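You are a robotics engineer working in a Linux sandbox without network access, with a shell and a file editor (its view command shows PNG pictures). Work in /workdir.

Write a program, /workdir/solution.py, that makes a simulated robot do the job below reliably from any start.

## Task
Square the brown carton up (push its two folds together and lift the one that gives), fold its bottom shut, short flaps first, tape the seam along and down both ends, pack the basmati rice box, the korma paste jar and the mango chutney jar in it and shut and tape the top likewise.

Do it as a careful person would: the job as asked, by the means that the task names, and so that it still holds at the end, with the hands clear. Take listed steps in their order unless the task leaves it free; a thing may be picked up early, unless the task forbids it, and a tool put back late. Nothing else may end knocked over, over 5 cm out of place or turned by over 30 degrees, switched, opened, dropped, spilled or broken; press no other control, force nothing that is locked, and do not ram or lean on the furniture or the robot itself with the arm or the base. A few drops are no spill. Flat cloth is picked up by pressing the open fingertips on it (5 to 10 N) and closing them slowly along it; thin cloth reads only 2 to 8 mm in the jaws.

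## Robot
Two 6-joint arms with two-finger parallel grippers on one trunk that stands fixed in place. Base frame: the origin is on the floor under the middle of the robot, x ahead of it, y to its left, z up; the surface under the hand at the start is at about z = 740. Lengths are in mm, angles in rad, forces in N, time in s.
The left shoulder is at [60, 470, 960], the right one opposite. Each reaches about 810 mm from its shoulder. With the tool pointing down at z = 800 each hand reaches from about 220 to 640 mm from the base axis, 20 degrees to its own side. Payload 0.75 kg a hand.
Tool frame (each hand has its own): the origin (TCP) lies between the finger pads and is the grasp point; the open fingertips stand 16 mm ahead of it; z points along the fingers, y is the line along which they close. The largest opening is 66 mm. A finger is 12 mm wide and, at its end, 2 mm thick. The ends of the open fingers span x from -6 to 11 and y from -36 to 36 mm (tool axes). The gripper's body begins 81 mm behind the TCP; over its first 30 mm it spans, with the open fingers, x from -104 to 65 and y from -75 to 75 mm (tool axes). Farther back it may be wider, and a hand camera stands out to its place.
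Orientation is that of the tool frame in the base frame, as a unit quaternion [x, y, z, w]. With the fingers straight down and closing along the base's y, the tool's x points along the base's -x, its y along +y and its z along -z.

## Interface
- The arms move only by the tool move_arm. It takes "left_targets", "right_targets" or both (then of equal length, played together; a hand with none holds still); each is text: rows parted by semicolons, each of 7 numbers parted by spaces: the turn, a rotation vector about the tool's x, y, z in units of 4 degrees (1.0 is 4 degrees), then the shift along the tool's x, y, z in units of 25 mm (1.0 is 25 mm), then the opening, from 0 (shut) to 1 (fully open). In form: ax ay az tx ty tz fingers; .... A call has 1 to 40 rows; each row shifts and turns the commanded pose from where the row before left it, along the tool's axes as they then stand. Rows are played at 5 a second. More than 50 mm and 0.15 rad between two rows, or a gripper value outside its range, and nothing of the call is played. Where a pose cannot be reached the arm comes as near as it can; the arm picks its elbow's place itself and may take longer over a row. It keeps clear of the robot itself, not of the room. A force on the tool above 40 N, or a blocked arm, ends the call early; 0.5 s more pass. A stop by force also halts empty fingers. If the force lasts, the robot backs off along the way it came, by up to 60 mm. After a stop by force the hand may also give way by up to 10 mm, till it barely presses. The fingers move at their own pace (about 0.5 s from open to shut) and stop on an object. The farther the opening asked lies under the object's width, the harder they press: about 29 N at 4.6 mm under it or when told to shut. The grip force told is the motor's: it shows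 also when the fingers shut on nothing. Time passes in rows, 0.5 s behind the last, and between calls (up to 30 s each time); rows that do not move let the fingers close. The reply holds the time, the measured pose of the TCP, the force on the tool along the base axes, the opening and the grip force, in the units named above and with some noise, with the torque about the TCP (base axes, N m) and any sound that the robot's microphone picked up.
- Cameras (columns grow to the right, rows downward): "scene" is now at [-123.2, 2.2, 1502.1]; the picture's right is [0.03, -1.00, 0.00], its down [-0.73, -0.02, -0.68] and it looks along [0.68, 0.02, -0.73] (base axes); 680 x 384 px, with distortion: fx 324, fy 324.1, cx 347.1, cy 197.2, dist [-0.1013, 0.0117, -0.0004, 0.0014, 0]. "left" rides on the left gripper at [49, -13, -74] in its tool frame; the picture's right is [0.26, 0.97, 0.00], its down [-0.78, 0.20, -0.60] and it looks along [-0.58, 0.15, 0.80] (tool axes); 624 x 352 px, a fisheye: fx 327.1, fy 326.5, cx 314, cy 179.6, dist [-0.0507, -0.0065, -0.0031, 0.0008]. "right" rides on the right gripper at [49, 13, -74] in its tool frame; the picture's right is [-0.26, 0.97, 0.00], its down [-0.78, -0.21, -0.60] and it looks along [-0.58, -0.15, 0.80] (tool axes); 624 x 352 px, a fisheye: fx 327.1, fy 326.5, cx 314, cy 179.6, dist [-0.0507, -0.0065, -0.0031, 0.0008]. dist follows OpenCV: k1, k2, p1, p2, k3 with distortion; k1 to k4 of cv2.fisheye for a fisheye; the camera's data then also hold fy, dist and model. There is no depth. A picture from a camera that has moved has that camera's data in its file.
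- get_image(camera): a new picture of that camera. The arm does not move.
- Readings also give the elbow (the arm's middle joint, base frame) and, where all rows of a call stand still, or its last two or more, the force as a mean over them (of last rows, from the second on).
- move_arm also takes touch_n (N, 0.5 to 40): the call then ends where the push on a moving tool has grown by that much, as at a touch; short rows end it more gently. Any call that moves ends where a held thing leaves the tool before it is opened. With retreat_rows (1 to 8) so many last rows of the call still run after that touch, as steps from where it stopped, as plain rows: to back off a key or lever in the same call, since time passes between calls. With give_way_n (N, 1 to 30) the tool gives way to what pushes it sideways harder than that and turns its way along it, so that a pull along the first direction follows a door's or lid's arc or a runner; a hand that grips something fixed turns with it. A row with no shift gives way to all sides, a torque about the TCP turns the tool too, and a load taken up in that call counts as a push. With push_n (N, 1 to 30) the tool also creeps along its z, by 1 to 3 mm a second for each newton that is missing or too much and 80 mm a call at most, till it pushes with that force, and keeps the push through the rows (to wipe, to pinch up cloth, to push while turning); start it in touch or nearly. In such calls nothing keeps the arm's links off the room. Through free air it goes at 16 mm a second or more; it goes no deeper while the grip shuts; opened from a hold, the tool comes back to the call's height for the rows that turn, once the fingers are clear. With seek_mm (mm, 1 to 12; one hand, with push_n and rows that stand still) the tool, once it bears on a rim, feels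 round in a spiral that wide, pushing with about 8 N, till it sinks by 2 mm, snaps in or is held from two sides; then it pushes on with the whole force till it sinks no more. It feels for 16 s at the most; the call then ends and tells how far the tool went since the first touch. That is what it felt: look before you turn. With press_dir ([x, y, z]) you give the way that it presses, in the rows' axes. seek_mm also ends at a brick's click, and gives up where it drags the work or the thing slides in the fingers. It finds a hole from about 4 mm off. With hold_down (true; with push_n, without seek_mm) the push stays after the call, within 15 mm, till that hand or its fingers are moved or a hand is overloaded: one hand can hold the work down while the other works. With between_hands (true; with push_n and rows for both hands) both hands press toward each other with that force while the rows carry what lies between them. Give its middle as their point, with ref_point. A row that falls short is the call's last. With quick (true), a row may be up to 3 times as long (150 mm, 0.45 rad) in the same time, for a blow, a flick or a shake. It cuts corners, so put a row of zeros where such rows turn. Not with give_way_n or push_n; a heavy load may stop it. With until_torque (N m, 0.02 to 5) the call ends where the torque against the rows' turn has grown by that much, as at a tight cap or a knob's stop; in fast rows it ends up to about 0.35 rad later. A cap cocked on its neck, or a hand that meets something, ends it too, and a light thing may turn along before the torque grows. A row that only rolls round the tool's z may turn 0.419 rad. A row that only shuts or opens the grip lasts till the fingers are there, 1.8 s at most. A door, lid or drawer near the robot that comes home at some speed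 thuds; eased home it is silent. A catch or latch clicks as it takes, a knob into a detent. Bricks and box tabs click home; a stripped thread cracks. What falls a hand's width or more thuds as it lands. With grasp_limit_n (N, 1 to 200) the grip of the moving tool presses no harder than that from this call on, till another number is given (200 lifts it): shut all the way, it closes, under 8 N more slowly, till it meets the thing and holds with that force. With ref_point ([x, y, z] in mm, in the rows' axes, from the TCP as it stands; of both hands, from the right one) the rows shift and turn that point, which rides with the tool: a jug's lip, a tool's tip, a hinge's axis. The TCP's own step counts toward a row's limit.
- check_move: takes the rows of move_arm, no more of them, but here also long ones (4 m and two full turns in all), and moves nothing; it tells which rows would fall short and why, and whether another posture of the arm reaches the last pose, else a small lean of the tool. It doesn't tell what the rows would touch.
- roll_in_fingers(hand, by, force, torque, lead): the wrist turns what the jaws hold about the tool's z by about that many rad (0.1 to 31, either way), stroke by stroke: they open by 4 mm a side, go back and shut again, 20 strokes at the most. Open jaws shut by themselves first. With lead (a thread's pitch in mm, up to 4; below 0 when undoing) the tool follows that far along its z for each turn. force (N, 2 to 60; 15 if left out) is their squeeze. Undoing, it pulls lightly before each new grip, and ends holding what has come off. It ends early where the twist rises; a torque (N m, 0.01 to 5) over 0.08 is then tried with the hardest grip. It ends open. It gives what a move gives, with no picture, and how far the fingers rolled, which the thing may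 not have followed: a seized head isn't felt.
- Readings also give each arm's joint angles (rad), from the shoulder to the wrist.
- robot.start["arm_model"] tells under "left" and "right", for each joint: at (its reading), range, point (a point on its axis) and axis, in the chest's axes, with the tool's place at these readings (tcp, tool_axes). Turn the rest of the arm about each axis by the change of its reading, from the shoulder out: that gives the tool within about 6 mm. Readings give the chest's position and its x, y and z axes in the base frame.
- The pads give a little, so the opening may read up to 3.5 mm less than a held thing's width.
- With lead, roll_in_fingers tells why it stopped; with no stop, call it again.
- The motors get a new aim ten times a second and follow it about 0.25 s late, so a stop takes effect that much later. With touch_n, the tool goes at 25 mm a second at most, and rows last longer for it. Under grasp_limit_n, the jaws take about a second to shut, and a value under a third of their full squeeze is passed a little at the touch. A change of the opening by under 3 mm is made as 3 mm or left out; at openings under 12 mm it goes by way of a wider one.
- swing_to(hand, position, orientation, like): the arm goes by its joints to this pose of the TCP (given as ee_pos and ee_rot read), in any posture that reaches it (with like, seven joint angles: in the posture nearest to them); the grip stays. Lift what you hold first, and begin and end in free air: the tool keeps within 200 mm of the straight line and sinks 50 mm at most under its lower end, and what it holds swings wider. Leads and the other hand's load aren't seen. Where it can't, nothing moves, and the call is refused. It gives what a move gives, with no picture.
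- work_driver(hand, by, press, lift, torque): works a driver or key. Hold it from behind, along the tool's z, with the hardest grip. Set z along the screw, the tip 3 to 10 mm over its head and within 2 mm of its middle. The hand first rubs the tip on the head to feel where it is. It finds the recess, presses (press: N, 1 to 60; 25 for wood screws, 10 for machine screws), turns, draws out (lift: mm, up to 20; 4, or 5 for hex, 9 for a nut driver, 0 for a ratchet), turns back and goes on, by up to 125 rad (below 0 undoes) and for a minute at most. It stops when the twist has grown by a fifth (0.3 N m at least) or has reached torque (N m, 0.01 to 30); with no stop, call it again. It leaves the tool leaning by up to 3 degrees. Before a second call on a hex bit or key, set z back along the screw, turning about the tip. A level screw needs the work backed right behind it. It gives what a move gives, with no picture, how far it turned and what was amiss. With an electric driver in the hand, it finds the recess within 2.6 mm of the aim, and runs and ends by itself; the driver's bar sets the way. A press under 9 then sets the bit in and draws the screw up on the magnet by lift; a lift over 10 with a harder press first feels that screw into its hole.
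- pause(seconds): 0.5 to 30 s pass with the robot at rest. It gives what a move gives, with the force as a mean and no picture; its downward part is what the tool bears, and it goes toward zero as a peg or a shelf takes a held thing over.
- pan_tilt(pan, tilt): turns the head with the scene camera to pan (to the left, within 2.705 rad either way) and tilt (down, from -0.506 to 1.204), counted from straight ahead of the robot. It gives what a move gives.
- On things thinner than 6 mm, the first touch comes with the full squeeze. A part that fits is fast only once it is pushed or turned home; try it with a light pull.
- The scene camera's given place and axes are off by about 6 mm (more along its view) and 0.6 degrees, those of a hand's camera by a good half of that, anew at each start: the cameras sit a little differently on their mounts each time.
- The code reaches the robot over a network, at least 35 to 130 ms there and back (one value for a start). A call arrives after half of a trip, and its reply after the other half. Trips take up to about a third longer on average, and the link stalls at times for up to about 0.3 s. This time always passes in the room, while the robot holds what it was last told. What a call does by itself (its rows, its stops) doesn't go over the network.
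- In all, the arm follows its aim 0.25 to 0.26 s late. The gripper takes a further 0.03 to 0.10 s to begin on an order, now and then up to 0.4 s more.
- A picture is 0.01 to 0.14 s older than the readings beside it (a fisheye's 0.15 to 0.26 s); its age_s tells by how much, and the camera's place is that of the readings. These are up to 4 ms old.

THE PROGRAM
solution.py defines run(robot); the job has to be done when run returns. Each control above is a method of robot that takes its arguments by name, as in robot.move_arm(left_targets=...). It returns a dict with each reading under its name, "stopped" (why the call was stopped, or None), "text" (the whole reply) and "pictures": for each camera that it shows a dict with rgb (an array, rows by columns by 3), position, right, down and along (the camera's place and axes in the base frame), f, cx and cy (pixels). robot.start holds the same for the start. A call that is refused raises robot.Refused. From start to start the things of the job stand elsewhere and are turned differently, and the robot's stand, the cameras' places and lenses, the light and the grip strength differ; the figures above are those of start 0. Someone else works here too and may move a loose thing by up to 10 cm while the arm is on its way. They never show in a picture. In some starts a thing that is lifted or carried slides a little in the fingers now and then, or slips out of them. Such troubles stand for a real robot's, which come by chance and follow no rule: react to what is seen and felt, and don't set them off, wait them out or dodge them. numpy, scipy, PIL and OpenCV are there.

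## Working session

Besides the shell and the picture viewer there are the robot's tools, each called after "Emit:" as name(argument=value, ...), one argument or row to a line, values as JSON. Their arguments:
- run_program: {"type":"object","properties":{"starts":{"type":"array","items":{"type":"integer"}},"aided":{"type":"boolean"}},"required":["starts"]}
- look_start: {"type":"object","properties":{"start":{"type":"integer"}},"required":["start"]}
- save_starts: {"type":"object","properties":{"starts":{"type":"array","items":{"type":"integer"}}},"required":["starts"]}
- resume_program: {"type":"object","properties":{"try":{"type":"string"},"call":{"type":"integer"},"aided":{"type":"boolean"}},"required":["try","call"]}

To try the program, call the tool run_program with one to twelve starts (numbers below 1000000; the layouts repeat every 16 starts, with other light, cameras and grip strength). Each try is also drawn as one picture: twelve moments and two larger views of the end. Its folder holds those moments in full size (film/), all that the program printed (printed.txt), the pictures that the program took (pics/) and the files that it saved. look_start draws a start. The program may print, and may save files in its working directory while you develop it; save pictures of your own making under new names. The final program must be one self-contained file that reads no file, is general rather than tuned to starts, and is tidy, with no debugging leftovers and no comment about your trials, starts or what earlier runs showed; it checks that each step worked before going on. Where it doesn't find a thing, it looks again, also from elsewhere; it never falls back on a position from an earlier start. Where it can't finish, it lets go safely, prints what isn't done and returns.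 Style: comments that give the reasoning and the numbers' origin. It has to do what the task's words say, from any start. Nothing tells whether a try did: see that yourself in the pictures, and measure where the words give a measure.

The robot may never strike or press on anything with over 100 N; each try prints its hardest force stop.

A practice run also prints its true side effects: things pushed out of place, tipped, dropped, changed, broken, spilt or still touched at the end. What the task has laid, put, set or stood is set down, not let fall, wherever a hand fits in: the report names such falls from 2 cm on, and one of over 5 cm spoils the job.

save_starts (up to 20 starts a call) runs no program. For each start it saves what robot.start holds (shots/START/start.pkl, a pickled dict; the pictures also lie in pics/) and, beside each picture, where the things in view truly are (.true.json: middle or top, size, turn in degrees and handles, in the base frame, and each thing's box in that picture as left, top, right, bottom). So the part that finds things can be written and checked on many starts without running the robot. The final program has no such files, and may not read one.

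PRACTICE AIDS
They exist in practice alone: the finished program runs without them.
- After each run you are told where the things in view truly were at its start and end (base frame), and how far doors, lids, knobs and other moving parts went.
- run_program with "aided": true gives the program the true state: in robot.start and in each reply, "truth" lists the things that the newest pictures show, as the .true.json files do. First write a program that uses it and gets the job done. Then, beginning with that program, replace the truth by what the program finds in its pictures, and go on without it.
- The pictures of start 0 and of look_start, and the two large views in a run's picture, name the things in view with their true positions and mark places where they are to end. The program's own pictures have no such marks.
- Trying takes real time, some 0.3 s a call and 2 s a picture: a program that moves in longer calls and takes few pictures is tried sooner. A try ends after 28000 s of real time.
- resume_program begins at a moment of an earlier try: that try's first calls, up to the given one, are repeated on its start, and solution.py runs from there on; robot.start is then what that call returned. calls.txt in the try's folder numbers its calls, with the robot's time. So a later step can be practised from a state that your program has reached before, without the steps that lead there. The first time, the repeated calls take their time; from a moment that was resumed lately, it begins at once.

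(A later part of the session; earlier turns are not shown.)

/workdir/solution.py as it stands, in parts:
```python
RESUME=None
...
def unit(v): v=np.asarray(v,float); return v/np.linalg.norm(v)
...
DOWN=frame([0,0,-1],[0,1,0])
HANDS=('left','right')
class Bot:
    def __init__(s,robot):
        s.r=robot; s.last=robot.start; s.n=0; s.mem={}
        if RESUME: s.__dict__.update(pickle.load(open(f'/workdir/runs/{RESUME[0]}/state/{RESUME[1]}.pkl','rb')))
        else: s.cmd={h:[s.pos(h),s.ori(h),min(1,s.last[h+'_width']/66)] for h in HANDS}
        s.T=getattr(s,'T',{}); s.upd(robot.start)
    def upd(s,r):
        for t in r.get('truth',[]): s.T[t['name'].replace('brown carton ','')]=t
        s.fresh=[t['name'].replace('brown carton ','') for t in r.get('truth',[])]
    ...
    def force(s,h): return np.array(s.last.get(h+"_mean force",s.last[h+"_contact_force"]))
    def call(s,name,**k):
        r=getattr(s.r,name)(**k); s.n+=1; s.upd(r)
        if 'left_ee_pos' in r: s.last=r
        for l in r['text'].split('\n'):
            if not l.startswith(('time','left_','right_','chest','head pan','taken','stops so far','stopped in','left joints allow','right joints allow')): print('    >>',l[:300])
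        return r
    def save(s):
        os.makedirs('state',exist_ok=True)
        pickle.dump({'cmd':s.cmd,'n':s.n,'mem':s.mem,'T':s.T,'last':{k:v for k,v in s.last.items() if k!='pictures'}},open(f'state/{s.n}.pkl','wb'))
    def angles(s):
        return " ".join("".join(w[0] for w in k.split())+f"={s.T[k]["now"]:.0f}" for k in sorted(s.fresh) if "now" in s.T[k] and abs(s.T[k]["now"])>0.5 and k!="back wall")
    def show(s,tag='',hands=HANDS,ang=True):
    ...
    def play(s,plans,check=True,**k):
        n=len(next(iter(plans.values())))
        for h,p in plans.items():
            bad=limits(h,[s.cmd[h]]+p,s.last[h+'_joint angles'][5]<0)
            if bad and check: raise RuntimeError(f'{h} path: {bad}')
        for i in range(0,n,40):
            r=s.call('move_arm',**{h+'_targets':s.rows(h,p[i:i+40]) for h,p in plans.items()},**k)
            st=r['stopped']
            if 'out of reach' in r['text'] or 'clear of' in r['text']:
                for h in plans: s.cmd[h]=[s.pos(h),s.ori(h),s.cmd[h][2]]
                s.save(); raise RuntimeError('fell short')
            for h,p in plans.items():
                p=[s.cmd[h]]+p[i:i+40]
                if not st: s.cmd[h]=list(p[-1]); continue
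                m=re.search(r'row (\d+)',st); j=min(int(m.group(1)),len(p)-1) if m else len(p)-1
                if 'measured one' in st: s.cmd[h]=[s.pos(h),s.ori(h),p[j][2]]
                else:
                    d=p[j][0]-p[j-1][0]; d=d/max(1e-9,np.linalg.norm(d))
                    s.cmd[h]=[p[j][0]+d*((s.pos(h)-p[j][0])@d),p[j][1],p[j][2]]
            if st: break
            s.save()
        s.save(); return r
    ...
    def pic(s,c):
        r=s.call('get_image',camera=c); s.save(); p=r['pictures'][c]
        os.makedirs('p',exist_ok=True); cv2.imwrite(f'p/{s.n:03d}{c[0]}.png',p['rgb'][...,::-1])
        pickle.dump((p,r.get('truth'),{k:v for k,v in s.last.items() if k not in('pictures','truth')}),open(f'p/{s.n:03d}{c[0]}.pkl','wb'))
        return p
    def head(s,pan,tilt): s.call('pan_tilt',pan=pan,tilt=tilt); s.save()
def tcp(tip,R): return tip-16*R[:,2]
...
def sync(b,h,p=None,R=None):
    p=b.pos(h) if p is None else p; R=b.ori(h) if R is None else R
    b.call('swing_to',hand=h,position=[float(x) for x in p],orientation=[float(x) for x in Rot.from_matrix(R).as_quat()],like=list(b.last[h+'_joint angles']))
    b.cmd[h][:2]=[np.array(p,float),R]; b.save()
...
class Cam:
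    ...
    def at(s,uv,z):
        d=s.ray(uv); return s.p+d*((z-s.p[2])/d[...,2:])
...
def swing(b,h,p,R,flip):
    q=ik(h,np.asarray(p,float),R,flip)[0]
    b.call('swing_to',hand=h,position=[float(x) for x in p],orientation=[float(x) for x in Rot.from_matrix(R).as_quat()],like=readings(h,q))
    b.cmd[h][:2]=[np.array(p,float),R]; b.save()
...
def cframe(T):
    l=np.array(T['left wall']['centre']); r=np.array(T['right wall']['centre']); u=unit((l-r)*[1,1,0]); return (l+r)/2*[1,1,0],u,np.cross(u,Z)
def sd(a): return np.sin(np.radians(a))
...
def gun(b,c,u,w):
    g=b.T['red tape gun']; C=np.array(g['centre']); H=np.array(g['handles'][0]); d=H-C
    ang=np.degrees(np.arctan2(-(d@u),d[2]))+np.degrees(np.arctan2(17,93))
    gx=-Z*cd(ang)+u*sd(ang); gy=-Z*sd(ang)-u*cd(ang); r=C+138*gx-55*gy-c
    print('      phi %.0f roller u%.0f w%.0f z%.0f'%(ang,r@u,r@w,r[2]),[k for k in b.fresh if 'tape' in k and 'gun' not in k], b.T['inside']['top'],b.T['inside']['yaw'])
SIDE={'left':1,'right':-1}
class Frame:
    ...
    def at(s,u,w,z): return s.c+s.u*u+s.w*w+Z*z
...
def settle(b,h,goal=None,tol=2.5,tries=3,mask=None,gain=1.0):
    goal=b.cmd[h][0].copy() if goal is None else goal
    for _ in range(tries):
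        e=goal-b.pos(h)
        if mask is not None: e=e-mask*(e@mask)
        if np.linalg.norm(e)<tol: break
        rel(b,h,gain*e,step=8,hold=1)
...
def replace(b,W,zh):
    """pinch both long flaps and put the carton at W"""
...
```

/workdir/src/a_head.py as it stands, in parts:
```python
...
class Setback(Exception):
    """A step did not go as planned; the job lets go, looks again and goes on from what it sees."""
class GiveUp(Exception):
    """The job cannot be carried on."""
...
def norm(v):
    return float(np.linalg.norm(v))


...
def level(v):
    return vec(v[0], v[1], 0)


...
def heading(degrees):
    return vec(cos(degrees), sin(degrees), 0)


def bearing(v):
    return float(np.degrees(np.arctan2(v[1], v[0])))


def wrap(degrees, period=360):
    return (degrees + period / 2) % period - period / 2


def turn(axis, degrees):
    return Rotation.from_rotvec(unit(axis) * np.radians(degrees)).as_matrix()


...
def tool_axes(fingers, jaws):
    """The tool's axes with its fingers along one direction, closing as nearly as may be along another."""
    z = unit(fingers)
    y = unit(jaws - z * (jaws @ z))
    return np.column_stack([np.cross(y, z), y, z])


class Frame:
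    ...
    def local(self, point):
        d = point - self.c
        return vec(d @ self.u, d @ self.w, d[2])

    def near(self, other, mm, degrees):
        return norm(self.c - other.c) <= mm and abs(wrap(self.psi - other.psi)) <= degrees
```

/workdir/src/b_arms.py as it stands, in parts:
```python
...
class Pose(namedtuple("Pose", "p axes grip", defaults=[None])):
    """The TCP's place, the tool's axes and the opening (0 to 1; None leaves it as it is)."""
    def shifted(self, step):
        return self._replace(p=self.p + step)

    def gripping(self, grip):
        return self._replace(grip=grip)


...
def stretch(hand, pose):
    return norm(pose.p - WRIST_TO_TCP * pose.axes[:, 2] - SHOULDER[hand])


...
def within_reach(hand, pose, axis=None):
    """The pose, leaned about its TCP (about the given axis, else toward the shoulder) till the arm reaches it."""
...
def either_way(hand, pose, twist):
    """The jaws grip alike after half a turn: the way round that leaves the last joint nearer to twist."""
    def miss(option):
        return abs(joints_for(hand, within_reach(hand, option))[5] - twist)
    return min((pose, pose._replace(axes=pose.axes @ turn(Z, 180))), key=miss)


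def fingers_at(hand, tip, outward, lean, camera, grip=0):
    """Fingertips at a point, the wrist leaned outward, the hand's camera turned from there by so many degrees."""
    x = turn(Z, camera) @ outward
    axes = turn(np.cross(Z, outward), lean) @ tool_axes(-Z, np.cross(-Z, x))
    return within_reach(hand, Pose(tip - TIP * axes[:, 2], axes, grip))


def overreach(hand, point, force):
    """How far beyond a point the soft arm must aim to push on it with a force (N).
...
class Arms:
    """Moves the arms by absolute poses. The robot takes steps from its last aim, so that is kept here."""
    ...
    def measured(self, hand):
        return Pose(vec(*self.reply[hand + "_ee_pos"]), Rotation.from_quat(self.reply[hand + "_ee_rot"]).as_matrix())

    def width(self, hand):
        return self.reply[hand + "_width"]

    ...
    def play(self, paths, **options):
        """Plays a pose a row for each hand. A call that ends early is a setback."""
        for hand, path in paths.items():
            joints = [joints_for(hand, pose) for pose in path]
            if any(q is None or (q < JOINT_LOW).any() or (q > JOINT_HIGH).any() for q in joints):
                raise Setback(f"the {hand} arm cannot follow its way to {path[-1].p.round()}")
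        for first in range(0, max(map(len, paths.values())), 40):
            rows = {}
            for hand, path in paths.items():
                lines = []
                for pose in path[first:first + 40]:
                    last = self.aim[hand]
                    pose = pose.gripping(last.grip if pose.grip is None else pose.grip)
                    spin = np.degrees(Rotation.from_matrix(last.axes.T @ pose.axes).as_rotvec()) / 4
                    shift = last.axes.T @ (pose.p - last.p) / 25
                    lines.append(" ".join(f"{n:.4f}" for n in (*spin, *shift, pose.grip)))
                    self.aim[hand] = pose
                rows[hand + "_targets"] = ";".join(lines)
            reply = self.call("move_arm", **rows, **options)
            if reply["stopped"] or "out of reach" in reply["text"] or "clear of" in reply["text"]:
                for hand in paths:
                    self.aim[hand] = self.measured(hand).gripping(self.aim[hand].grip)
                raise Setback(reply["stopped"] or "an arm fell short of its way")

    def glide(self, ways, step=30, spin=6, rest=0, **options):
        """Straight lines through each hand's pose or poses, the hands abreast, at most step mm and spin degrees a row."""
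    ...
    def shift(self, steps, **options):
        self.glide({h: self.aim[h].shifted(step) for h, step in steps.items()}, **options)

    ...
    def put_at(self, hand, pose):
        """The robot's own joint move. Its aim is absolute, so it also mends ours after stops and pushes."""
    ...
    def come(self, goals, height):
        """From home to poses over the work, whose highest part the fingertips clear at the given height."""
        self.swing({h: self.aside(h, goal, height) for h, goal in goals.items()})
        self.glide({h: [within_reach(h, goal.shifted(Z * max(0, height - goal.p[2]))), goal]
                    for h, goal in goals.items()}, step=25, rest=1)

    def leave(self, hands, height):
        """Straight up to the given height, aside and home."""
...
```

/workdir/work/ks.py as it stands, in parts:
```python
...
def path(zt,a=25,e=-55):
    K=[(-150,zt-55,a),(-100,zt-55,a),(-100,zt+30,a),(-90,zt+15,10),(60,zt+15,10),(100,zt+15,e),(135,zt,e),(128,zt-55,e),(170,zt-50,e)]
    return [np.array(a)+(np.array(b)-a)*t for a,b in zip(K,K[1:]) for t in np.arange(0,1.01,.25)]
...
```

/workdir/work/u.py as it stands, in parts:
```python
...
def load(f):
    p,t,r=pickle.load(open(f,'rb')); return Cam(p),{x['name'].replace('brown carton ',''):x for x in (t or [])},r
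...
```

```bash
cd /workdir && cat > src/c_model.py <<'E'

# ------------------------------------------------------------------------------------------------
# The things of the job, as measured
# ------------------------------------------------------------------------------------------------

HALF_LONG, HALF_SHORT, CARD = 110, 75, 3.5     # half the carton's inside, and the card's thickness
HALF_WALL, FLAP = 51, 76
SHORT_DROP = 4                                 # the short flaps hinge one card's thickness under the long ones
LYING, BOTTOM_UP, ON_SIDE, UPRIGHT = "lying", "bottom up", "on its side", "upright"
# Height of the upper long flaps' hinges: on its open top flaps, and on its shut bottom.
HINGE = {BOTTOM_UP: TABLE + 177, UPRIGHT: TABLE + 105}


class Carton(namedtuple("Carton", "stance frame shear flaps")):
    """Shear is the angle at the left fold: 2 when flat, 90 when square.

    Flaps are the bottom's left, right, front and back, then the top's: 0 in line with the wall,
    90 shut. The frame is at the middle of the lowest wall when lying, else at the carton's middle.
    """


Good = namedtuple("Good", "p yaw")
RICE, KORMA, MANGO = "rice box", "korma jar", "mango jar"
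GOODS = (RICE, KORMA, MANGO)
RICE_HALF, JAR_RADIUS, GOOD_HEIGHT = (52.5, 23), 27, 69

E
cat > src/e_job.py <<'E'

# ------------------------------------------------------------------------------------------------
# The job
# ------------------------------------------------------------------------------------------------

# Where the carton is worked on. Only near this place and turn do both hands reach all its flaps
# and the tape gun both its end walls.
WORK = Frame((342, -52), 58)
LYING_AT = Frame((410, -45), 0)
STANDING_AT = Frame((352, -50), 0)
KEEP_CLEAR = (vec(375, 0, 0), 225)     # middle and radius of what the carton sweeps when it is turned over

GUN_LEAN = 45
ROLLER = turn(Y, -GUN_LEAN) @ vec(192, 30, 0)


def both(make):
    return {hand: make(hand, SIDE[hand]) for hand in HANDS}


def on_flap(hand, frame, outward, half, hinge, angle, radius, lean, camera, gap=6, aside=0):
    """Shut fingertips gap mm outside a flap that stands at an angle, radius mm from its hinge."""
    tip = (frame.c + outward * (half - radius * sin(angle) + gap * cos(angle))
           + Z * (hinge + radius * cos(angle) + gap * sin(angle)) + aside)
    return fingers_at(hand, tip, outward, lean, camera)


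def on_short_flap(hand, frame, stance, angle, radius, lean, **more):
    return on_flap(hand, frame, SIDE[hand] * frame.u, HALF_LONG, HINGE[stance] - SHORT_DROP,
                   angle, radius, lean, -135, **more)


def on_long_flap(hand, frame, stance, angle, gap=6, up=0):
    s = SIDE[hand]
    tip = frame.at(s * 30, s * (HALF_SHORT - 60 * sin(angle) + gap * cos(angle)),
                   HINGE[stance] + 60 * cos(angle) + gap * sin(angle) + up)
    return fingers_at(hand, tip, s * unit(frame.u + 0.8 * frame.w), 30, 180)


def pinching(frame, point, pitch, swung=0):
    """Jaws that close on a flap whose hinge runs along u, the fingers pitched down from w."""
    fingers = frame.w * cos(pitch) - Z * sin(pitch)
    return Pose(point, tool_axes(fingers, np.cross(frame.u, fingers)) @ turn(Y, swung))


class Job:
    def __init__(self, robot):
        self.arms = Arms(robot)
        self.eyes = Eyes(self.arms)
        self.carton = None
        self.goods = {}
        self.packed = []
        self.gun_rest = None
        self.roller = ROLLER

    def look(self, **expected):
        self.carton = self.eyes.carton(self.carton._replace(**expected))
        return self.carton.frame

    def begin(self):
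        for hand in HANDS:
            self.arms.put_at(hand, HOME[hand])
        self.eyes.calibrate()
        self.carton = self.eyes.flat_carton()

    # --- goods ---------------------------------------------------------------------------------

    @staticmethod
    def grip_on(name, good):
        p = vec(good.p[0], good.p[1], TABLE + 57)
        if name == RICE:
            pose = either_way("left", Pose(p, tool_axes(-Z, heading(good.yaw + 90))), 0)
        else:
            pose = Pose(p, tool_axes(-Z, np.cross(Z, p - SHOULDER["left"])))
        return pose

    def pick(self, name):
        arms = self.arms
        for _ in range(4):
            good = self.goods[name]
            upright = self.grip_on(name, good)
            grip = within_reach("left", upright)
            hover = grip.shifted(48 * Z)
            arms.swing({"left": within_reach("left", grip.shifted(190 * Z)).gripping(1)})
            arms.glide({"left": hover}, step=20, rest=1)
            arms.settle({"left": hover.p}, weights=(1, 1, 0))
            seen = self.eyes.good_under_hand(name, good)
            self.goods[name] = seen
            if norm(seen.p - good.p) < 15:
                break
            arms.glide({"left": within_reach("left", grip.shifted(190 * Z))})
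        else:
            raise Setback(f"the {name} does not stay put")
        arms.shift({"left": level(seen.p - good.p) + Z * (grip.p[2] - arms.measured("left").p[2])}, step=8, rest=1)
        arms.settle({"left": grip.p + level(seen.p - good.p)}, within=5)
        arms.grip({"left": 0})
        if not 36 < arms.width("left") < 58:
            raise Setback(f"the {name} is not in the jaws")
        return upright.axes.T @ grip.axes, arms.measured("left").p[2] - TABLE

    def put(self, name, pose, height, over):
        arms = self.arms
        arms.glide({"left": within_reach("left", arms.aim["left"].shifted(Z * (over - arms.aim["left"].p[2])))}, step=15)
        arms.swing({"left": within_reach("left", pose.shifted(Z * (over - pose.p[2])))}, step=25, spin=6)
        pose = within_reach("left", pose.shifted(Z * height))
        hover = within_reach("left", pose.shifted(75 * Z))
        arms.glide({"left": hover}, step=12, rest=1)
        arms.settle({"left": hover.p}, weights=(1, 1, 0))
        drop = pose.p[2] - 3 - arms.measured("left").p[2]
        arms.glide({"left": pose._replace(p=arms.aim["left"].p + drop * Z)}, step=6, rest=1)
        arms.settle({"left": pose.p - Z}, weights=(0, 0, 1), within=4)
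        arms.grip({"left": (arms.width("left") + 11) / OPENING})
        arms.glide({"left": within_reach("left", arms.aim["left"].shifted(Z * (over - arms.aim["left"].p[2])))}, step=12)

    def in_the_way(self, name):
        good = self.goods[name]
        middle, radius = KEEP_CLEAR
        size = RICE_HALF[0] if name == RICE else JAR_RADIUS
        return norm(good.p - middle) < radius + size or stretch("left", self.grip_on(name, good)) > STRETCH - 10

    def make_room(self):
        self.goods = self.eyes.goods()
        for name in sorted(GOODS, key=lambda n: norm(self.goods[n].p - SHOULDER["left"])):
            if self.in_the_way(name):
                spot = self.eyes.free_spot(name, self.goods)
                lean, height = self.pick(name)
                pose = self.grip_on(name, spot)
                self.put(name, Pose(spot.p + TABLE * Z, pose.axes @ lean), height, TABLE + 165)
                self.goods[name] = spot
        self.arms.put_at("left", HOME["left"])

    def pack(self):
        arms = self.arms
        for name, u, w in ((RICE, 60, 0), (KORMA, -2, -32), (MANGO, -2, 32)):
            frame = self.look()
            self.goods.update(self.eyes.goods())
            lean, height = self.pick(name)
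            pose = Pose(frame.at(u, w, TABLE + 2 * CARD), tool_axes(-Z, frame.u * np.sign(w or 1)))
            pose = either_way("left", pose.shifted(height * Z), 0).shifted(-height * Z) if name == RICE else pose
            self.put(name, pose, height, TABLE + 255)
            arms.put_at("left", HOME["left"])
            self.packed.append(name)

    # --- squaring up ---------------------------------------------------------------------------

    def open_up(self):
        arms = self.arms
        frame = self.look()

        def poses(frame, angle, push, gap=0, up=0):
            fold = {"left": frame.at(112 + gap, 0, TABLE + up),
                    "right": frame.at(-110 - 152 * cos(angle) - gap, 0, TABLE + 152 * sin(angle) + up)}
            line = unit(fold["left"] - fold["right"])
            down = {"left": 4, "right": -4 if angle else 0}
            return both(lambda h, s: fingers_at(
                h, fold[h] + (0 if up else overreach(h, fold[h], -s * push * line - down[h] * Z)),
                s * frame.u, OPEN_LEAN[h], OPEN_CAMERA[h]))

        hover = poses(frame, 0, 0, gap=20, up=30)
        arms.come(hover, TABLE + 160)
        arms.settle({h: pose.p for h, pose in hover.items()})
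        offset = {h: arms.aim[h].p - hover[h].p for h in HANDS}

        def through(*stages, **options):
            ways = [poses(*stage) for stage in stages]
            arms.glide({h: [way[h].shifted(offset[h]) for way in ways] for h in HANDS}, **options)

        through((frame, 0, 0, 20, 1), (frame, 0, 0, 0, 1), step=6, rest=1)
        through((frame, 0, 15), step=6, rest=1)
        through((frame, 8, 15), (frame, 20, 15), (frame, 32, 11), (frame, 45, 7), (frame, 60, 5), step=6, rest=1)
        halfway = Frame((frame.c + LYING_AT.c) / 2, (frame.psi + LYING_AT.psi) / 2)
        through((halfway, 60, 5), (LYING_AT, 60, 5), step=10, spin=3)
        through((LYING_AT, 75, 4), (LYING_AT, 90, 3), step=8, rest=2)
        arms.shift({"left": 30 * LYING_AT.u + 10 * Z, "right": -120 * LYING_AT.u}, step=10)
        arms.leave(HANDS, TABLE + 220)
        self.look(frame=LYING_AT, shear=32)

    def stand_up(self):
        arms = self.arms
        frame, shear = self.carton.frame, self.carton.shear
        grip = frame.at(-150 * cos(shear), -HALF_WALL - 58, TABLE + 8 + 150 * sin(shear))
        before = pinching(frame, grip - 45 * frame.w + 8 * Z, 40).gripping(1)
        arms.swing({"right": before.shifted(110 * Z)})
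        arms.glide({"right": before}, step=20, rest=1)
        arms.glide({"right": before._replace(p=grip + 3 * Z)}, step=10, rest=1)
        arms.grip({"right": 0})
        if arms.width("right") < 1.5:
            raise Setback("the bottom flap is not in the jaws")
        stand = STANDING_AT.at(-75 * cos(shear), 75 * sin(shear), HINGE[BOTTOM_UP] + 58)
        arms.glide({"right": [pinching(frame, grip + 70 * Z + 10 * frame.w, 50),
                              pinching(frame, grip + 140 * Z + 30 * frame.w, 65),
                              pinching(STANDING_AT, stand + 50 * Z, 90)]}, step=15, spin=4, rest=1)
        arms.glide({"right": pinching(STANDING_AT, stand, 90)}, step=8, rest=1)
        arms.grip({"right": 0.5})
        arms.leave(["right"], TABLE + 300)
        self.look(stance=BOTTOM_UP, frame=STANDING_AT, shear=26)

    def pinch_short_flaps(self, twist):
        """Takes both upper short flaps; gives the hands' poses for any place and shear of the carton."""
        arms, carton = self.arms, self.carton
        height = HINGE[carton.stance] - SHORT_DROP + 62

        def plain(frame, shear, s):
            return Pose(frame.at(s * HALF_LONG, 0, height), tool_axes(-Z, heading(frame.psi + shear)))

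        spin = both(lambda h, s: plain(carton.frame, carton.shear, s).axes.T
                    @ either_way(h, plain(carton.frame, carton.shear, s), twist).axes)

        def poses(frame, shear, up=0):
            def pose(h, s):
                p, axes, _ = plain(frame, shear, s)
                return within_reach(h, Pose(p + up * Z, axes @ spin[h]), axes[:, 1])
            return both(pose)

        arms.come({h: pose.gripping(0.75) for h, pose in poses(carton.frame, carton.shear, 45).items()}, height + 45)
        arms.glide(poses(carton.frame, carton.shear), step=10, rest=1)
        arms.grip({h: 0 for h in HANDS})
        if min(map(arms.width, HANDS)) < 1.5:
            raise Setback("a short flap is not in the jaws")
        return poses

    def steer(self, poses, shear):
        arms, aim = self.arms, WORK
        for _ in range(3):
            arms.glide(poses(aim, shear), step=8, spin=3, rest=1)
            frame = self.look(frame=WORK, shear=90)
            if frame.near(WORK, 6, 1.5):
                break
            aim = Frame(aim.c + WORK.c - frame.c, aim.psi + WORK.psi - frame.psi)
        arms.grip({h: 0.6 for h in HANDS})
        arms.glide(poses(aim, shear, 48), step=12)
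        arms.leave(HANDS, HINGE[self.carton.stance] + 105)
        self.look()

    def square(self):
        poses = self.pinch_short_flaps(60)
        halfway = Frame((STANDING_AT.c + WORK.c) / 2, WORK.psi / 2)
        ways = [poses(STANDING_AT, 90), poses(STANDING_AT, 135), poses(halfway, 135 - halfway.psi)]
        self.arms.glide({h: [way[h] for way in ways[:2]] for h in HANDS}, step=12, spin=4, rest=2)
        self.arms.glide(ways[2], step=12, spin=4)
        self.steer(poses, 92)

    def straighten(self):
        self.steer(self.pinch_short_flaps(30), 90)

    # --- flaps ---------------------------------------------------------------------------------

    FOLD_IN = ((20, 64, 20), (45, 62, 20), (70, 60, 20), (95, 58, 20))
    CREASE = ((120, 55, 14), (145, 50, 6), (165, 46, 0), (190, 46, 0))
    BACK_OUT = ((150, 46, 4), (115, 50, 12), (65, 52, 15))

    def fold_short_bottom(self):
        arms, frame = self.arms, self.look()

        def way(*stages, **more):
            return both(lambda h, s: [on_short_flap(h, frame, BOTTOM_UP, *stage, **more) for stage in stages])

        arms.come({h: poses[0] for h, poses in way((0, 64, 20), gap=30).items()}, HINGE[BOTTOM_UP] + 115)
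        arms.glide(way(*self.FOLD_IN, *self.CREASE), step=7, spin=4, rest=3)
        arms.glide(way(*self.BACK_OUT), step=8, spin=4)
        arms.leave(HANDS, HINGE[BOTTOM_UP] + 105)
        self.look(flaps=(90, 90, 0, 0, 0, 0, 0, 0))

    def fold_long_bottom(self):
        arms, frame = self.arms, self.carton.frame
        arms.come(both(lambda h, s: on_long_flap(h, frame, BOTTOM_UP, 0, gap=30)), HINGE[BOTTOM_UP] + 115)
        arms.glide(both(lambda h, s: [on_long_flap(h, frame, BOTTOM_UP, a) for a in (0, 20, 40, 60, 75, 90, 100)]),
                   step=7, rest=5)
        arms.glide(both(lambda h, s: on_long_flap(h, frame, BOTTOM_UP, 50, up=30)), step=10)
        arms.leave(HANDS, HINGE[BOTTOM_UP] + 105)
        self.look(flaps=(90, 90, 50, 50, 0, 0, 0, 0))

    def splay(self):
        arms = self.arms
        for pair, half, drop, most, lean, camera, flaps in (
                ("u", HALF_LONG, SHORT_DROP, 78, 14, -135, (-32, -32, 0, 0)),
                ("w", HALF_SHORT, 0, 90, 18, 135, (-32, -32, -28, -28))):
            frame = self.carton.frame

            def way(*stages):
                return both(lambda h, s: [on_flap(h, frame, s * getattr(frame, pair), half, HINGE[UPRIGHT] - drop,
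                                                  -angle, 54, lean, camera, gap=-gap) for angle, gap in stages])

            arms.come({h: poses[0] for h, poses in way((0, 16)).items()}, HINGE[UPRIGHT] + 120)
            arms.glide(way(*[(angle, 5) for angle in np.linspace(15, most, 5)]), step=7, rest=3)
            arms.glide(way((most - 25, 12), (40, 12), (15, 12)), step=10)
            arms.leave(HANDS, HINGE[UPRIGHT] + 120)
            self.look(flaps=(90, 90, 90, 90, *flaps))

    def fold_top(self):
        arms, frame = self.arms, self.look()
        high = HINGE[UPRIGHT] + 120

        def short(hand, *stages, **more):
            aside = 22 * frame.w if hand == "left" else 0
            return [on_short_flap(hand, frame, UPRIGHT, *stage, aside=aside, **more) for stage in stages]

        arms.come({h: short(h, (-55, 64, 20), gap=14)[0] for h in HANDS}, high)
        arms.glide({h: short(h, (-30, 64, 20), (-5, 64, 20), *self.FOLD_IN) for h in HANDS}, step=7, spin=4)
        arms.glide({"left": short("left", *[(100, 52, 12)] * 4), "right": short("right", *self.CREASE)},
                   step=7, spin=4, rest=3)
        arms.glide({"right": short("right", *self.BACK_OUT)}, step=8, spin=4)
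        for hand in ("right", "left"):
            arms.leave([hand], high)
            arms.come({hand: on_long_flap(hand, frame, UPRIGHT, -55, gap=14)}, high)
            arms.glide({hand: [on_long_flap(hand, frame, UPRIGHT, a) for a in (-30, -5, 20, 45, 70, 90, 102)]},
                       step=7, rest=3)
        arms.glide(both(lambda h, s: on_long_flap(h, frame, UPRIGHT, 50, up=30)), step=10)
        arms.leave(HANDS, high)
        self.look(flaps=(90, 90, 90, 90, 90, 90, 50, 50))

    # --- tape ----------------------------------------------------------------------------------

    def take_gun(self):
        arms = self.arms
        gun = self.eyes.gun()
        grip = Pose(gun.at(-13, -47, TABLE + 28), turn(Z, gun.psi + 180) @ DOWN @ turn(Y, GUN_LEAN), 0.8)
        arms.swing({"right": grip.shifted(200 * Z)})
        arms.glide({"right": grip.shifted(60 * Z)}, step=20, rest=1)
        arms.settle({"right": grip.p}, weights=(1, 1, 0))
        arms.shift({"right": -60 * Z}, step=10, rest=1)
        arms.grip({"right": 0})
        if not 17 < arms.width("right") < 27:
            raise Setback("the tape gun's handle is not in the jaws")
        self.gun_rest = arms.measured("right")._replace(axes=grip.axes)
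        self.roller = ROLLER
        arms.shift({"right": 200 * Z}, step=12)

    def put_gun_back(self):
        arms, rest = self.arms, self.gun_rest
        arms.swing({"right": rest.shifted(200 * Z)}, step=25, spin=6)
        arms.glide({"right": rest.shifted(30 * Z)}, step=12, rest=1)
        arms.settle({"right": rest.p}, weights=(1, 1, 0))
        arms.shift({"right": -28 * Z}, step=5, rest=1)
        arms.grip({"right": 0.8})
        self.gun_rest = None
        arms.shift({"right": 150 * Z}, step=15)
        arms.put_at("right", HOME["right"])

    def gun_pose(self, frame, u, w, z, tilt):
        nose = -Z * cos(tilt) + frame.u * sin(tilt)
        axes = tool_axes(frame.w, np.cross(frame.w, nose)) @ turn(Y, GUN_LEAN)
        return Pose(frame.at(u, w, z) - axes @ self.roller, axes)

    def roller_at(self, frame):
        pose = self.arms.measured("right")
        return frame.local(pose.p + pose.axes @ self.roller)

    def roll(self, frame, u=0, w=0, z=0, tilt=0, push=None, step=5, rest=0):
        """Shifts the roller and tilts the gun about it; with push (a force), pressing all the way."""
        aim = self.arms.aim["right"]
        axes = turn(frame.w, tilt) @ aim.axes
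        goal = Pose(aim.p + (aim.axes - axes) @ self.roller + u * frame.u + w * frame.w + z * Z, axes)
        options = {} if push is None else dict(push_n=norm(push), press_dir=(aim.axes.T @ unit(push)).tolist())
        self.arms.glide({"right": goal}, step=step, spin=3, rest=rest, **options)
        if push is not None:
            self.arms.aim["right"] = self.arms.aim["right"]._replace(p=self.arms.measured("right").p + 8 * unit(push))

    def place_roller(self, frame, u, z):
        for _ in range(2):
            self.roller = self.eyes.roller(self.roller)
            miss = vec(u, 0, z) - self.roller_at(frame)
            if norm(miss) < 3:
                break
            self.roll(frame, *miss, step=8, rest=1)

    def press_on(self, tip, outward, lean):
        arms = self.arms
        hover = fingers_at("left", tip, outward, lean, 0, grip=1)
        arms.glide({"left": hover}, step=12, spin=5, rest=1)
        arms.settle({"left": hover.p}, weights=(1, 1, 0))

    def tape(self):
        arms, frame = self.arms, self.carton.frame
        top = HINGE[self.carton.stance] + 2
        shut = (90,) * 8 if self.carton.stance == UPRIGHT else (90, 90, 90, 90, 0, 0, 0, 0)

        seam = fingers_at("left", frame.at(72, 0, top + 75), frame.u, 30, 0, grip=1)
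        arms.come({"left": seam}, top + 100)
        arms.settle({"left": seam.p}, weights=(1, 1, 0))
        arms.shift({"left": -82 * Z}, step=8, rest=1)
        arms.grip({"left": 0.66})
        frame = self.look(flaps=shut)

        self.take_gun()
        arms.swing({"right": self.gun_pose(frame, -175, -40, top + 20, 22)}, step=25, spin=6)
        arms.glide({"right": self.gun_pose(frame, -170, 0, top - 10, 25)}, step=12, rest=1)
        self.place_roller(frame, -165, top - 10)
        self.place_roller(frame, -150, top - 52)
        self.roll(frame, u=-88 - self.roller_at(frame)[0], rest=1)
        for _ in range(6):
            u, w, z = self.roller_at(frame)
            if z > top + 8:
                break
            self.roll(frame, w=-0.5 * w, z=min(30, top + 14 - z), step=4)
        self.roll(frame, tilt=-15)
        self.roll(frame, z=-10, push=-4 * Z, step=3)

        def along(*stops):
            for stop in stops:
                u, w, _ = self.roller_at(frame)
                self.roll(frame, u=stop - u, w=-0.7 * w, push=-3.5 * Z, step=6)

        along(-104, -45, 15)
        arms.shift({"left": 45 * Z}, step=12)
        self.press_on(frame.at(45, 52, top + 35), frame.w, 45)
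        arms.shift({"left": -42 * Z}, step=8, rest=1)
        frame = self.look()
        self.roller = self.eyes.roller(self.roller)
        along(65, 112)

        self.roll(frame, z=25, rest=1)
        self.roll(frame, u=15, tilt=-35)
        self.roll(frame, tilt=-32, rest=1)
        self.place_roller(frame, 140, top - 7)
        self.roll(frame, u=-12, push=-6 * frame.u, step=3, rest=3)
        for _ in range(4):
            self.roll(frame, z=-15, push=-6 * frame.u, step=3)
        self.roll(frame, u=30, rest=1)
        arms.heard = ""
        for _ in range(4):
            aim = arms.aim["right"]
            arms.glide({"right": Pose(aim.p + 25 * Z, turn(frame.w, 10) @ aim.axes)}, spin=3, rest=1)
        arms.put_at("right", arms.measured("right"))
        arms.glide({"right": [self.gun_pose(frame, 170, 0, top + 70, -10), self.gun_pose(frame, 60, -150, top + 80, 0)]},
                   step=18)
        arms.leave(["left"], top + 100)
        self.put_gun_back()
        self.look()

    # --- turning over --------------------------------------------------------------------------

    def tip_over(self):
        arms, frame = self.arms, self.carton.frame

        def poses(w, z, gap):
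            return both(lambda h, s: fingers_at(h, frame.at(s * (HALF_LONG + CARD + gap), w, z),
                                                frame.u if s > 0 else -unit(frame.u + 0.5 * frame.w),
                                                35, -90 if s > 0 else 180))

        w, z = TIP_AT
        hover = poses(w, z, 22)
        arms.come(hover, HINGE[BOTTOM_UP] + 60)
        arms.settle({h: pose.p for h, pose in hover.items()})
        offset = {h: arms.aim[h].p - hover[h].p for h in HANDS}

        def through(*stages, **options):
            ways = [poses(*stage) for stage in stages]
            arms.glide({h: [way[h].shifted(offset[h]) for way in ways] for h in HANDS}, **options)

        through((w, z, -17), step=5, rest=2)
        through(*[(w + dw, z + dz, -17) for dw, dz in ((2, 15), (7, 30), (20, 50), (45, 72), (85, 90))], step=5, rest=2)
        through((w + 100, TABLE + 78 - w, -17), step=7, rest=1)
        through((w + 100, TABLE + 80 - w, 25), step=8)
        arms.leave(HANDS, TABLE + 230)
        self.look(stance=ON_SIDE, frame=Frame(frame.at(0, 40, 0), frame.psi))

    def set_upright(self):
        arms, frame = self.arms, self.carton.frame

        def pose(frame, w, z, pitch):
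            p, axes, _ = pinching(frame, frame.at(0, w, z), pitch, -22)
            return within_reach("right", Pose(p, axes @ turn(Z, 180)), axes[:, 1])

        before = pose(frame, -HALF_WALL - 105, 912, 40).gripping(1)
        arms.swing({"right": pose(frame, -HALF_WALL - 110, 1000, 45).gripping(1)})
        arms.glide({"right": before}, step=20, rest=1)
        arms.settle({"right": before.p})
        arms.shift({"right": 48 * frame.w - 12 * Z}, step=10, rest=1)
        arms.grip({"right": 0})
        if arms.width("right") < 1.5:
            raise Setback("the top flap is not in the jaws")
        arms.glide({"right": [pose(frame, -HALF_WALL - 35, 945, 55), pose(WORK, 45, 955, 76)]}, step=10, spin=4, rest=2)
        arms.glide({"right": pose(WORK, 70, 895, 76)}, step=8, rest=1)
        arms.grip({"right": 0.6})
        arms.leave(["right"], TABLE + 220)
        self.look(stance=UPRIGHT, frame=WORK)

    STEPS = ("begin", "make_room", "open_up", "stand_up", "square", "fold_short_bottom", "fold_long_bottom", "tape",
             "tip_over", "set_upright", "straighten", "splay", "pack", "fold_top", "tape")


OPEN_LEAN = {"left": 20, "right": 22}
OPEN_CAMERA = {"left": 90, "right": -90}
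TIP_AT = (-60, 853)
E
cat > dev/over.py <<'E'

# ---------------- development overlay ----------------
import os, pickle, sys, traceback, time
np.set_printoptions(precision=1, suppress=True, linewidth=220)
TRUTH = {}; FRESH = set(); N = [0]
def _short(n): return n.replace('brown carton ', '')
_call = Arms.call
def call(self, control, **k):
    N[0] += 1
    try: r = _call(self, control, **k)
    except Setback:
        N[0] -= 1; raise
    if control == 'get_image':
        FRESH.clear()
    for t in r.get('truth', []):
        TRUTH[_short(t['name'])] = t
        if control == 'get_image': FRESH.add(_short(t['name']))
    for l in r['text'].split('\n'):
        if not l.startswith(('time', 'left_', 'right_', 'chest', 'head pan', 'taken', 'stops so far', 'left joints allow', 'right joints allow', 'heard: rip')) or 'snap' in l: print(f'    >>[{N[0]}]', l[:250])
    if control == 'get_image':
        c = k['camera']; os.makedirs('p', exist_ok=True); p = r['pictures'][c]
        pickle.dump((p, r.get('truth'), {a: v for a, v in self.reply.items() if a not in ('pictures', 'truth')}, dict(NOTE)), open(f'p/{N[0]:03d}{c[0]}.pkl', 'wb'))
    elif VERBOSE[0] and control in ('move_arm', 'swing_to'):
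        hs = [h for h in HANDS if h + '_targets' in k or k.get('hand') == h]
        print(f'  [{N[0]}]', *[f'{h[0]} {self.measured(h).p.round().astype(int)} e{(self.measured(h).p - self.aim[h].p).round().astype(int)} F{self.force(h).round().astype(int)} w{self.width(h)} |' for h in hs], angles(all=True))
        if VERBOSE[0] > 1: NOTE['what'] = 'film'; self.call('get_image', camera='scene')
    return r
Arms.call = call
VERBOSE = [0]; NOTE = {}
WALLS = ('left', 'right', 'front', 'back')
def angles(all=False):
    return ' '.join(''.join(w[0] for w in k.split()) + f"={TRUTH[k]['now']:.0f}" for k in sorted(FRESH) if 'now' in TRUTH[k] and 1.5 < abs(TRUTH[k]['now']) and not 88 < TRUTH[k]['now'] < 92 and k not in ('back wall', 'right wall'))
def true_carton(T, fresh, guess=None):
    sh = next((f(T[k]['now']) for k, f in (('left wall', lambda a: a), ('right wall', lambda a: a), ('back wall', lambda a: 180 - a)) if k in fresh and 'now' in T[k]), guess.shear if guess else 90)
    d = vec(-sin(sh), -cos(sh), 0)
    mid = {'front': -76.75 * d, 'back': 76.75 * d, 'left': 111.75 * Y, 'right': -111.75 * Y}
    if sh < 60:
        o = -75 * d; n = vec(-cos(sh), sin(sh), 0); e = 3.5 * X
        mid = {'front': o, 'back': -o - e, 'left': 110 * Y - e, 'right': -110 * Y}
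    A, B = [], []
    for s in WALLS:
        k = 'brown carton' if s == 'front' else s + ' wall'
        if k in fresh: A.append(mid[s]); B.append(T[k]['centre'])
        for end, z in (('bottom', -1), ('top', 1)):
            k = f'{s} {end} flap'
            if k in fresh: A.append(mid[s] + z * Z * (51 if s in ('front', 'back') else 47)); B.append(T[k]['pivot'])
    if len(A) < 3: return None
    A, B = np.array(A), np.array(B, float); R = Rotation.align_vectors(B - B.mean(0), A - A.mean(0))[0].as_matrix(); c = B.mean(0) - R @ A.mean(0)
    st = max(((LYING, -R[2, 0]), (ON_SIDE, R[2, 0]), (UPRIGHT, R[2, 2]), (BOTTOM_UP, -R[2, 2]), ('end', abs(R[2, 1]))), key=lambda x: x[1])
    if st[0] == LYING: c = c + R @ mid['front']
    flaps = tuple(T[k]['now'] if k in fresh else (guess.flaps[i] if guess else 0) for i, k in enumerate(f'{s} {e} flap' for e in ('bottom', 'top') for s in WALLS))
    out = Carton(st[0], Frame(c, bearing(R[:, 1]) - 90), sh, flaps); NOTE['tilt'] = np.degrees(np.arccos(min(1, st[1]))); NOTE['z'] = c[2]
    return out
def tell(c): return f'{c.stance} {c.frame.c[:2]} psi {wrap(c.frame.psi):.1f} sh {c.shear:.0f} flaps {np.round(c.flaps).astype(int)}'
TNAME = {RICE: 'basmati rice box', KORMA: 'korma paste jar', MANGO: 'mango chutney jar'}
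def true_gun(T):
    g = T['red tape gun']; return Frame(g['centre'], g['yaw'])
def true_roller(T, axes):
    g = T['red tape gun']; C = vec(*g['centre']); e = unit(C - g['handles'][0]); up = -(axes @ turn(Y, -GUN_LEAN))[:, 2]
    gz = unit(up - e * (e @ up)); gx = turn(gz, -10.36) @ e
    return C + 138 * gx - 55 * np.cross(gz, gx)
class TruthEyes:
    def __init__(s, arms): s.arms = arms
    def pic(s, cam, what, **k): NOTE.clear(); NOTE.update(what=what, **k); return s.arms.call('get_image', camera=cam)
    def calibrate(s):
        a = s.arms; a.call('pan_tilt', pan=-0.04, tilt=0.88)
        for l, r in (((340, 70, 870), (340, -190, 870)), ((430, 190, 860), (450, -400, 860))):
            g = {'left': fingers_at('left', vec(*l), Y, 20, 90), 'right': fingers_at('right', vec(*r), -Y, 20, -90)}
            a.swing({h: p.shifted(60 * Z) for h, p in g.items()}); a.glide(g, rest=2); s.pic('scene', 'calib')
        for h in HANDS: a.put_at(h, HOME[h])
    def flat_carton(s): return s.carton(Carton(LYING, LYING_AT, 2, (0,) * 8))
    def carton(s, guess):
        s.pic('scene', 'carton', guess=(guess.stance, guess.frame.c, guess.frame.psi, guess.shear, guess.flaps)); c = true_carton(TRUTH, FRESH, guess)
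        if c is None: print('   no carton in truth', FRESH); return guess
        print(f'   [{N[0]}]', tell(c), f"tilt {NOTE['tilt']:.0f} z {NOTE['z']:.0f}", '' if c.stance == guess.stance else 'WRONG STANCE')
        if c.stance != guess.stance: raise GiveUp('stance')
        return c
    def goods(s):
        s.pic('scene', 'goods'); return {n: Good(level(TRUTH[t]['centre']), TRUTH[t]['yaw']) for n, t in TNAME.items() if t in TRUTH}
    def good_under_hand(s, name, good):
        s.pic('left', 'good', name=name, guess=(good.p, good.yaw)); t = TRUTH[TNAME[name]]; print('    ', name, t['centre'], t['yaw'], t.get('tilt'), 'was', good.p[:2])
        return Good(level(t['centre']), t['yaw'])
    def free_spot(s, name, goods):
        edge = 230 - 445 + TRUTH['gold star']['centre'][0] if 'gold star' in TRUTH else 180
        for y in range(150, 600, 10):
            p = vec(edge + 55, y, 0); r = 52 if name == RICE else 27
            if norm(p - KEEP_CLEAR[0]) > KEEP_CLEAR[1] + r + 8 and all(norm(p - g.p) > r + (52 if n == RICE else 27) + 40 for n, g in goods.items() if n != name): return Good(p, 90)
    def gun(s):
        s.pic('scene', 'gun')
        if 'red tape gun' not in FRESH:
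            s.arms.put_at('right', Pose(vec(400, -500, 1020), DOWN)); s.pic('right', 'gun')
        return true_gun(TRUTH)
    def roller(s, guess):
        s.pic('scene', 'roller', guess=guess); m = s.arms.measured('right')
        if 'red tape gun' not in FRESH: print('   gun not in truth'); return guess
        r = m.axes.T @ (true_roller(TRUTH, m.axes) - m.p); print(f'   [{N[0]}] roller', turn(Y, GUN_LEAN) @ r, JOB[0].carton.frame.local(m.p + m.axes @ r)); return r
if EYES == 'truth': Eyes = TruthEyes
JOB = []
def save(job, i):
    os.makedirs('state', exist_ok=True); a = job.arms
    st = dict(job={k: v for k, v in vars(job).items() if k not in ('arms', 'eyes')}, aim=a.aim, eyes={k: v for k, v in vars(job.eyes).items() if k != 'arms'}, i=i, T=TRUTH, reply={k: v for k, v in a.reply.items() if k != 'pictures'})
    import io
    class P(pickle.Pickler):
        def reducer_override(s, o):
            if type(o).__name__ in ('Pose', 'Carton', 'Good'): return dict, ({'_t': type(o).__name__, 'a': tuple(o)},)
            if type(o).__name__ == 'Frame': return dict, ({'_t': 'Frame', 'a': (o.c, o.psi)},)
            return NotImplemented
    P(open(f'state/{N[0]}.pkl', 'wb')).dump(st)
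def revive(o):
    if isinstance(o, dict): return globals()[o['_t']](*map(revive, o['a'])) if '_t' in o else {k: revive(v) for k, v in o.items()}
    if type(o) in (list, tuple): return type(o)(map(revive, o))
    return o
def run(robot):
    old = sys.stdout; sys.stdout = open('log.txt', 'w', buffering=1)
    try:
        job = Job(robot); JOB.append(job); first = 0
        if RESUME:
            st = revive(pickle.load(open(f'/workdir/runs/{RESUME[0]}/state/{RESUME[1]}.pkl', 'rb')))
            vars(job).update(st['job']); job.arms.aim = st['aim']; vars(job.eyes).update(st['eyes']); first = st['i']; TRUTH.update(st['T']); N[0] = RESUME[1]; job.arms.reply = st['reply']
        for i in range(first, min(LAST + 1, len(Job.STEPS))):
            save(job, i); VERBOSE[0] = LOUD.get(i, 0); print(f'== {i} {Job.STEPS[i]} @{N[0]} t={job.arms.reply["time"]:.0f} real {time.time() - T0:.0f}')
            getattr(job, Job.STEPS[i])()
        save(job, i + 1); print('== done @', N[0], f'real {time.time() - T0:.0f}')
    except Exception:
        print(''.join(traceback.format_exc().splitlines(True)[-14:]).replace('~', '').replace('^', ''))
        try: NOTE['what'] = 'film'; job.arms.call('get_image', camera='scene')
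        except Exception: pass
    sys.stdout = old
T0 = time.time()
E
cat > bld <<'E'
#!/usr/bin/env python3
# bld [eyes=truth] [last=N] [loud=i:level,...] [from=run@call] [x=extra.py] [final]
import sys,glob,os,py_compile
a=dict(x.split('=',1) if '=' in x else (x,1) for x in sys.argv[1:])
src=''.join(open(f).read() for f in sorted(glob.glob('/workdir/src/*.py')))
if 'final' not in a:
    res=None
    if 'from' in a:
        r,c=a['from'].split('@'); res=(os.path.basename(sorted(glob.glob(f'/workdir/runs/{r}*'))[0]),int(c))
    loud={int(k):int(v) for k,v in (x.split(':') for x in a.get('loud','').split(',') if x)}
    src+=f"\nRESUME={res!r}; EYES={a.get('eyes','truth')!r}; LAST={int(a.get('last',99))}; LOUD={loud!r}\n"+open('/workdir/dev/over.py').read()
    if 'x' in a: src+=open(a['x']).read()
open('/workdir/solution.py','w').write(src); py_compile.compile('/workdir/solution.py',doraise=True)
E
chmod +x bld; cat > lg <<'E'
#!/bin/bash
# lg [width] : logs of the newest run (all its starts)
n=$(ls /workdir/runs | sort | tail -1 | cut -c1-3)
for d in $(ls -d /workdir/runs/${n}_* | sort -V); do echo "#### $(basename $d)"; grep -v '^ *$' $d/log.txt | cut -c1-${1:-200}; done
E
cat > work/dry2.py <<'E'
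"""kinematic dry run of the built solution.py: no physics, the eyes see what is expected"""
import sys,pickle,glob,json,os,numpy as np
os.makedirs('/tmp/dry',exist_ok=True); os.chdir('/tmp/dry')
exec(open('/workdir/solution.py').read())
def dry(n):
    start=pickle.load(open(f'/workdir/shots/{n}/start.pkl','rb'))
    for f in glob.glob(f'/workdir/shots/{n}/pics/*.true.json'):
        for t in json.load(open(f))['things']: TRUTH[_short(t['name'])]=t; FRESH.add(_short(t['name']))
    class R: pass
    r=R(); r.start=start
    Arms.call=lambda s,c,**k:dict(stopped=None,text='')
    Arms.measured=lambda s,h:s.aim[h]._replace(grip=None) if hasattr(s,'aim') else HOME[h]
    Arms.width=lambda s,h:45 if h=='left' else 22
    job=Job(r); e=job.eyes=TruthEyes(job.arms); flat=true_carton(TRUTH,FRESH); t=TRUTH['inside']; flat=Carton(LYING,Frame(vec(*t['top'])+45*heading(t['yaw']+90),t['yaw']+90),2,(0,)*8)
    e.flat_carton=lambda:flat; e.carton=lambda g:g; e.good_under_hand=lambda n,g:g; e.roller=lambda g:g
    e.gun=lambda:Frame(flat.frame.c+vec(5,-410,0),10); g0=e.goods(); e.goods=lambda:job.goods or g0
    for s in Job.STEPS:
        try: getattr(job,s)()
        except Setback as x:
            tb=[l for l in traceback.format_exc().splitlines() if 'line' in l and 'File' in l]; print(n,s,x,[l.split('line ')[1] for l in tb[1:]])
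            job.arms.aim={h:HOME[h].gripping(0) for h in HANDS}
for n in (map(int,sys.argv[1:]) if sys.argv[1:] else range(16)): TRUTH.clear(); FRESH.clear(); dry(n)
E
./bld && python3 work/dry2.py
```

```text
2 open_up the left arm cannot follow its way to [ 425. -133.  756.] ['529, in open_up', '527, in through', '273, in glide', '242, in play']
6 make_room the left arm cannot follow its way to [285. 490. 794.] ['489, in make_room', '471, in put', '273, in glide', '242, in play']
6 open_up the left arm cannot follow its way to [ 403. -121.  746.] ['530, in open_up', '527, in through', '273, in glide', '242, in play']
12 open_up the left arm cannot follow its way to [ 403. -121.  746.] ['530, in open_up', '527, in through', '273, in glide', '242, in play']
```

```bash
cd /workdir && sed -i 's|raise Setback(f"the {hand} arm cannot follow its way to {path\[-1\].p.round()}")|raise Setback(f"the {hand} arm cannot follow its way to {path[-1].p.round()}", joints) #DBG|' src/b_arms.py && ./bld && python3 work/dry2.py 2 6 | sed 's/array//g' | cut -c1-900
```

```text
2 open_up ('the left arm cannot follow its way to [ 425. -133.  756.]', [([-54. ,  65.8,  40.5, -18.9,  43.2, -34.2]), ([-54. ,  66.4,  40.4, -19. ,  42.7, -34. ]), ([-54. ,  67. ,  40.2, -19.1,  42.2, -33.9]), ([-54. ,  67.7,  40. , -19.1,  41.8, -33.7]), ([-54.1,  68.4,  39.7, -19.2,  41.4, -33.6]), ([-54.4,  68.6,  39.9, -19.4,  39.8, -33.7]), ([-54.8,  68.8,  39.9, -19.6,  38.1, -33.8]), ([-55.2,  69. ,  39.9, -19.8,  36.6, -33.9]), ([-55.6,  69.3,  39.8, -20. ,  35. , -34.1]), ([-55.6,  69.3,  39.8, -20. ,  35. , -34.1])]) ['529, in open_up', '527, in through', '273, in glide', '242, in play']
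6 make_room ('the left arm cannot follow its way to [285. 490. 794.]', [([  5.1, -23.2, 156.8,   0. ,  25.4,  -0. ]), ([  5.1, -21.8, 157.4,   0. ,  23.4,  -0. ]), ([  5.1, -20.3, 157.9,   0. ,  21.4,  -0. ]), ([  5.1, -18.8, 158.5,   0. ,  19.3,  -0. ]), ([  5.1, -17.1, 159. ,   0. ,  17.2,  -0. ]), ([  5.1, -15.4, 159.4,   0. ,  15. ,  -0. ]), ([  5.1, -13.7, 159.9,   0. ,  12.8,  -0. ]), ([  5.1, -11.9, 160.2,   0. ,  10.6,  -0. ]), ([  5.1, -10. , 160.6,   0. ,   8.4,  -0. ]), ([  5.1,  -8. , 160.9,   0. ,   6.1,  -0. ]), ([  5.1,  -6. , 161.2,   0. ,   3.9,  -0. ]), ([  5.1,  -4. , 161.4,   0. ,   1.6,  -0. ]), ([   5.1,   -1.9,  161.6,  180. ,    0.7, -180. ]), ([   5.1,   -1.9,  161.6,  180. ,    0.7, -180. ])]) ['489, in make_room', '471, in put', '273, in glide', '242, in play']
6 open_up ('the left arm cannot follow its way to [ 403. -121.  746.]', [([-52.6,  67.7,  39.7, -15.3,  46.3, -45.9]), ([-53.1,  67.7,  39.8, -15.2,  45.9, -46.4]), ([-53.6,  67.8,  39.8, -15.1,  45.5, -46.8]), ([-54.1,  67.9,  39.9, -15. ,  45.2, -47.3]), ([-54.6,  68.1,  39.9, -14.8,  44.9, -47.9]), ([-55.1,  68.2,  39.8, -14.7,  44.6, -48.4]), ([-55.6,  68.4,  39.7, -14.5,  44.3, -48.9]), ([-56.1,  68.6,  39.6, -14.4,  44. , -49.4]), ([-56.6,  68.8,  39.5, -14.2,  43.7, -50. ]), ([-57.1,  69. ,  39.3, -14.1,  43.5, -50.6]), ([-57.1,  69. ,  39.3, -14.1,  43.5, -50.6])]) ['530, in open_up', '527, in through', '273, in glide', '242, in play']
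```

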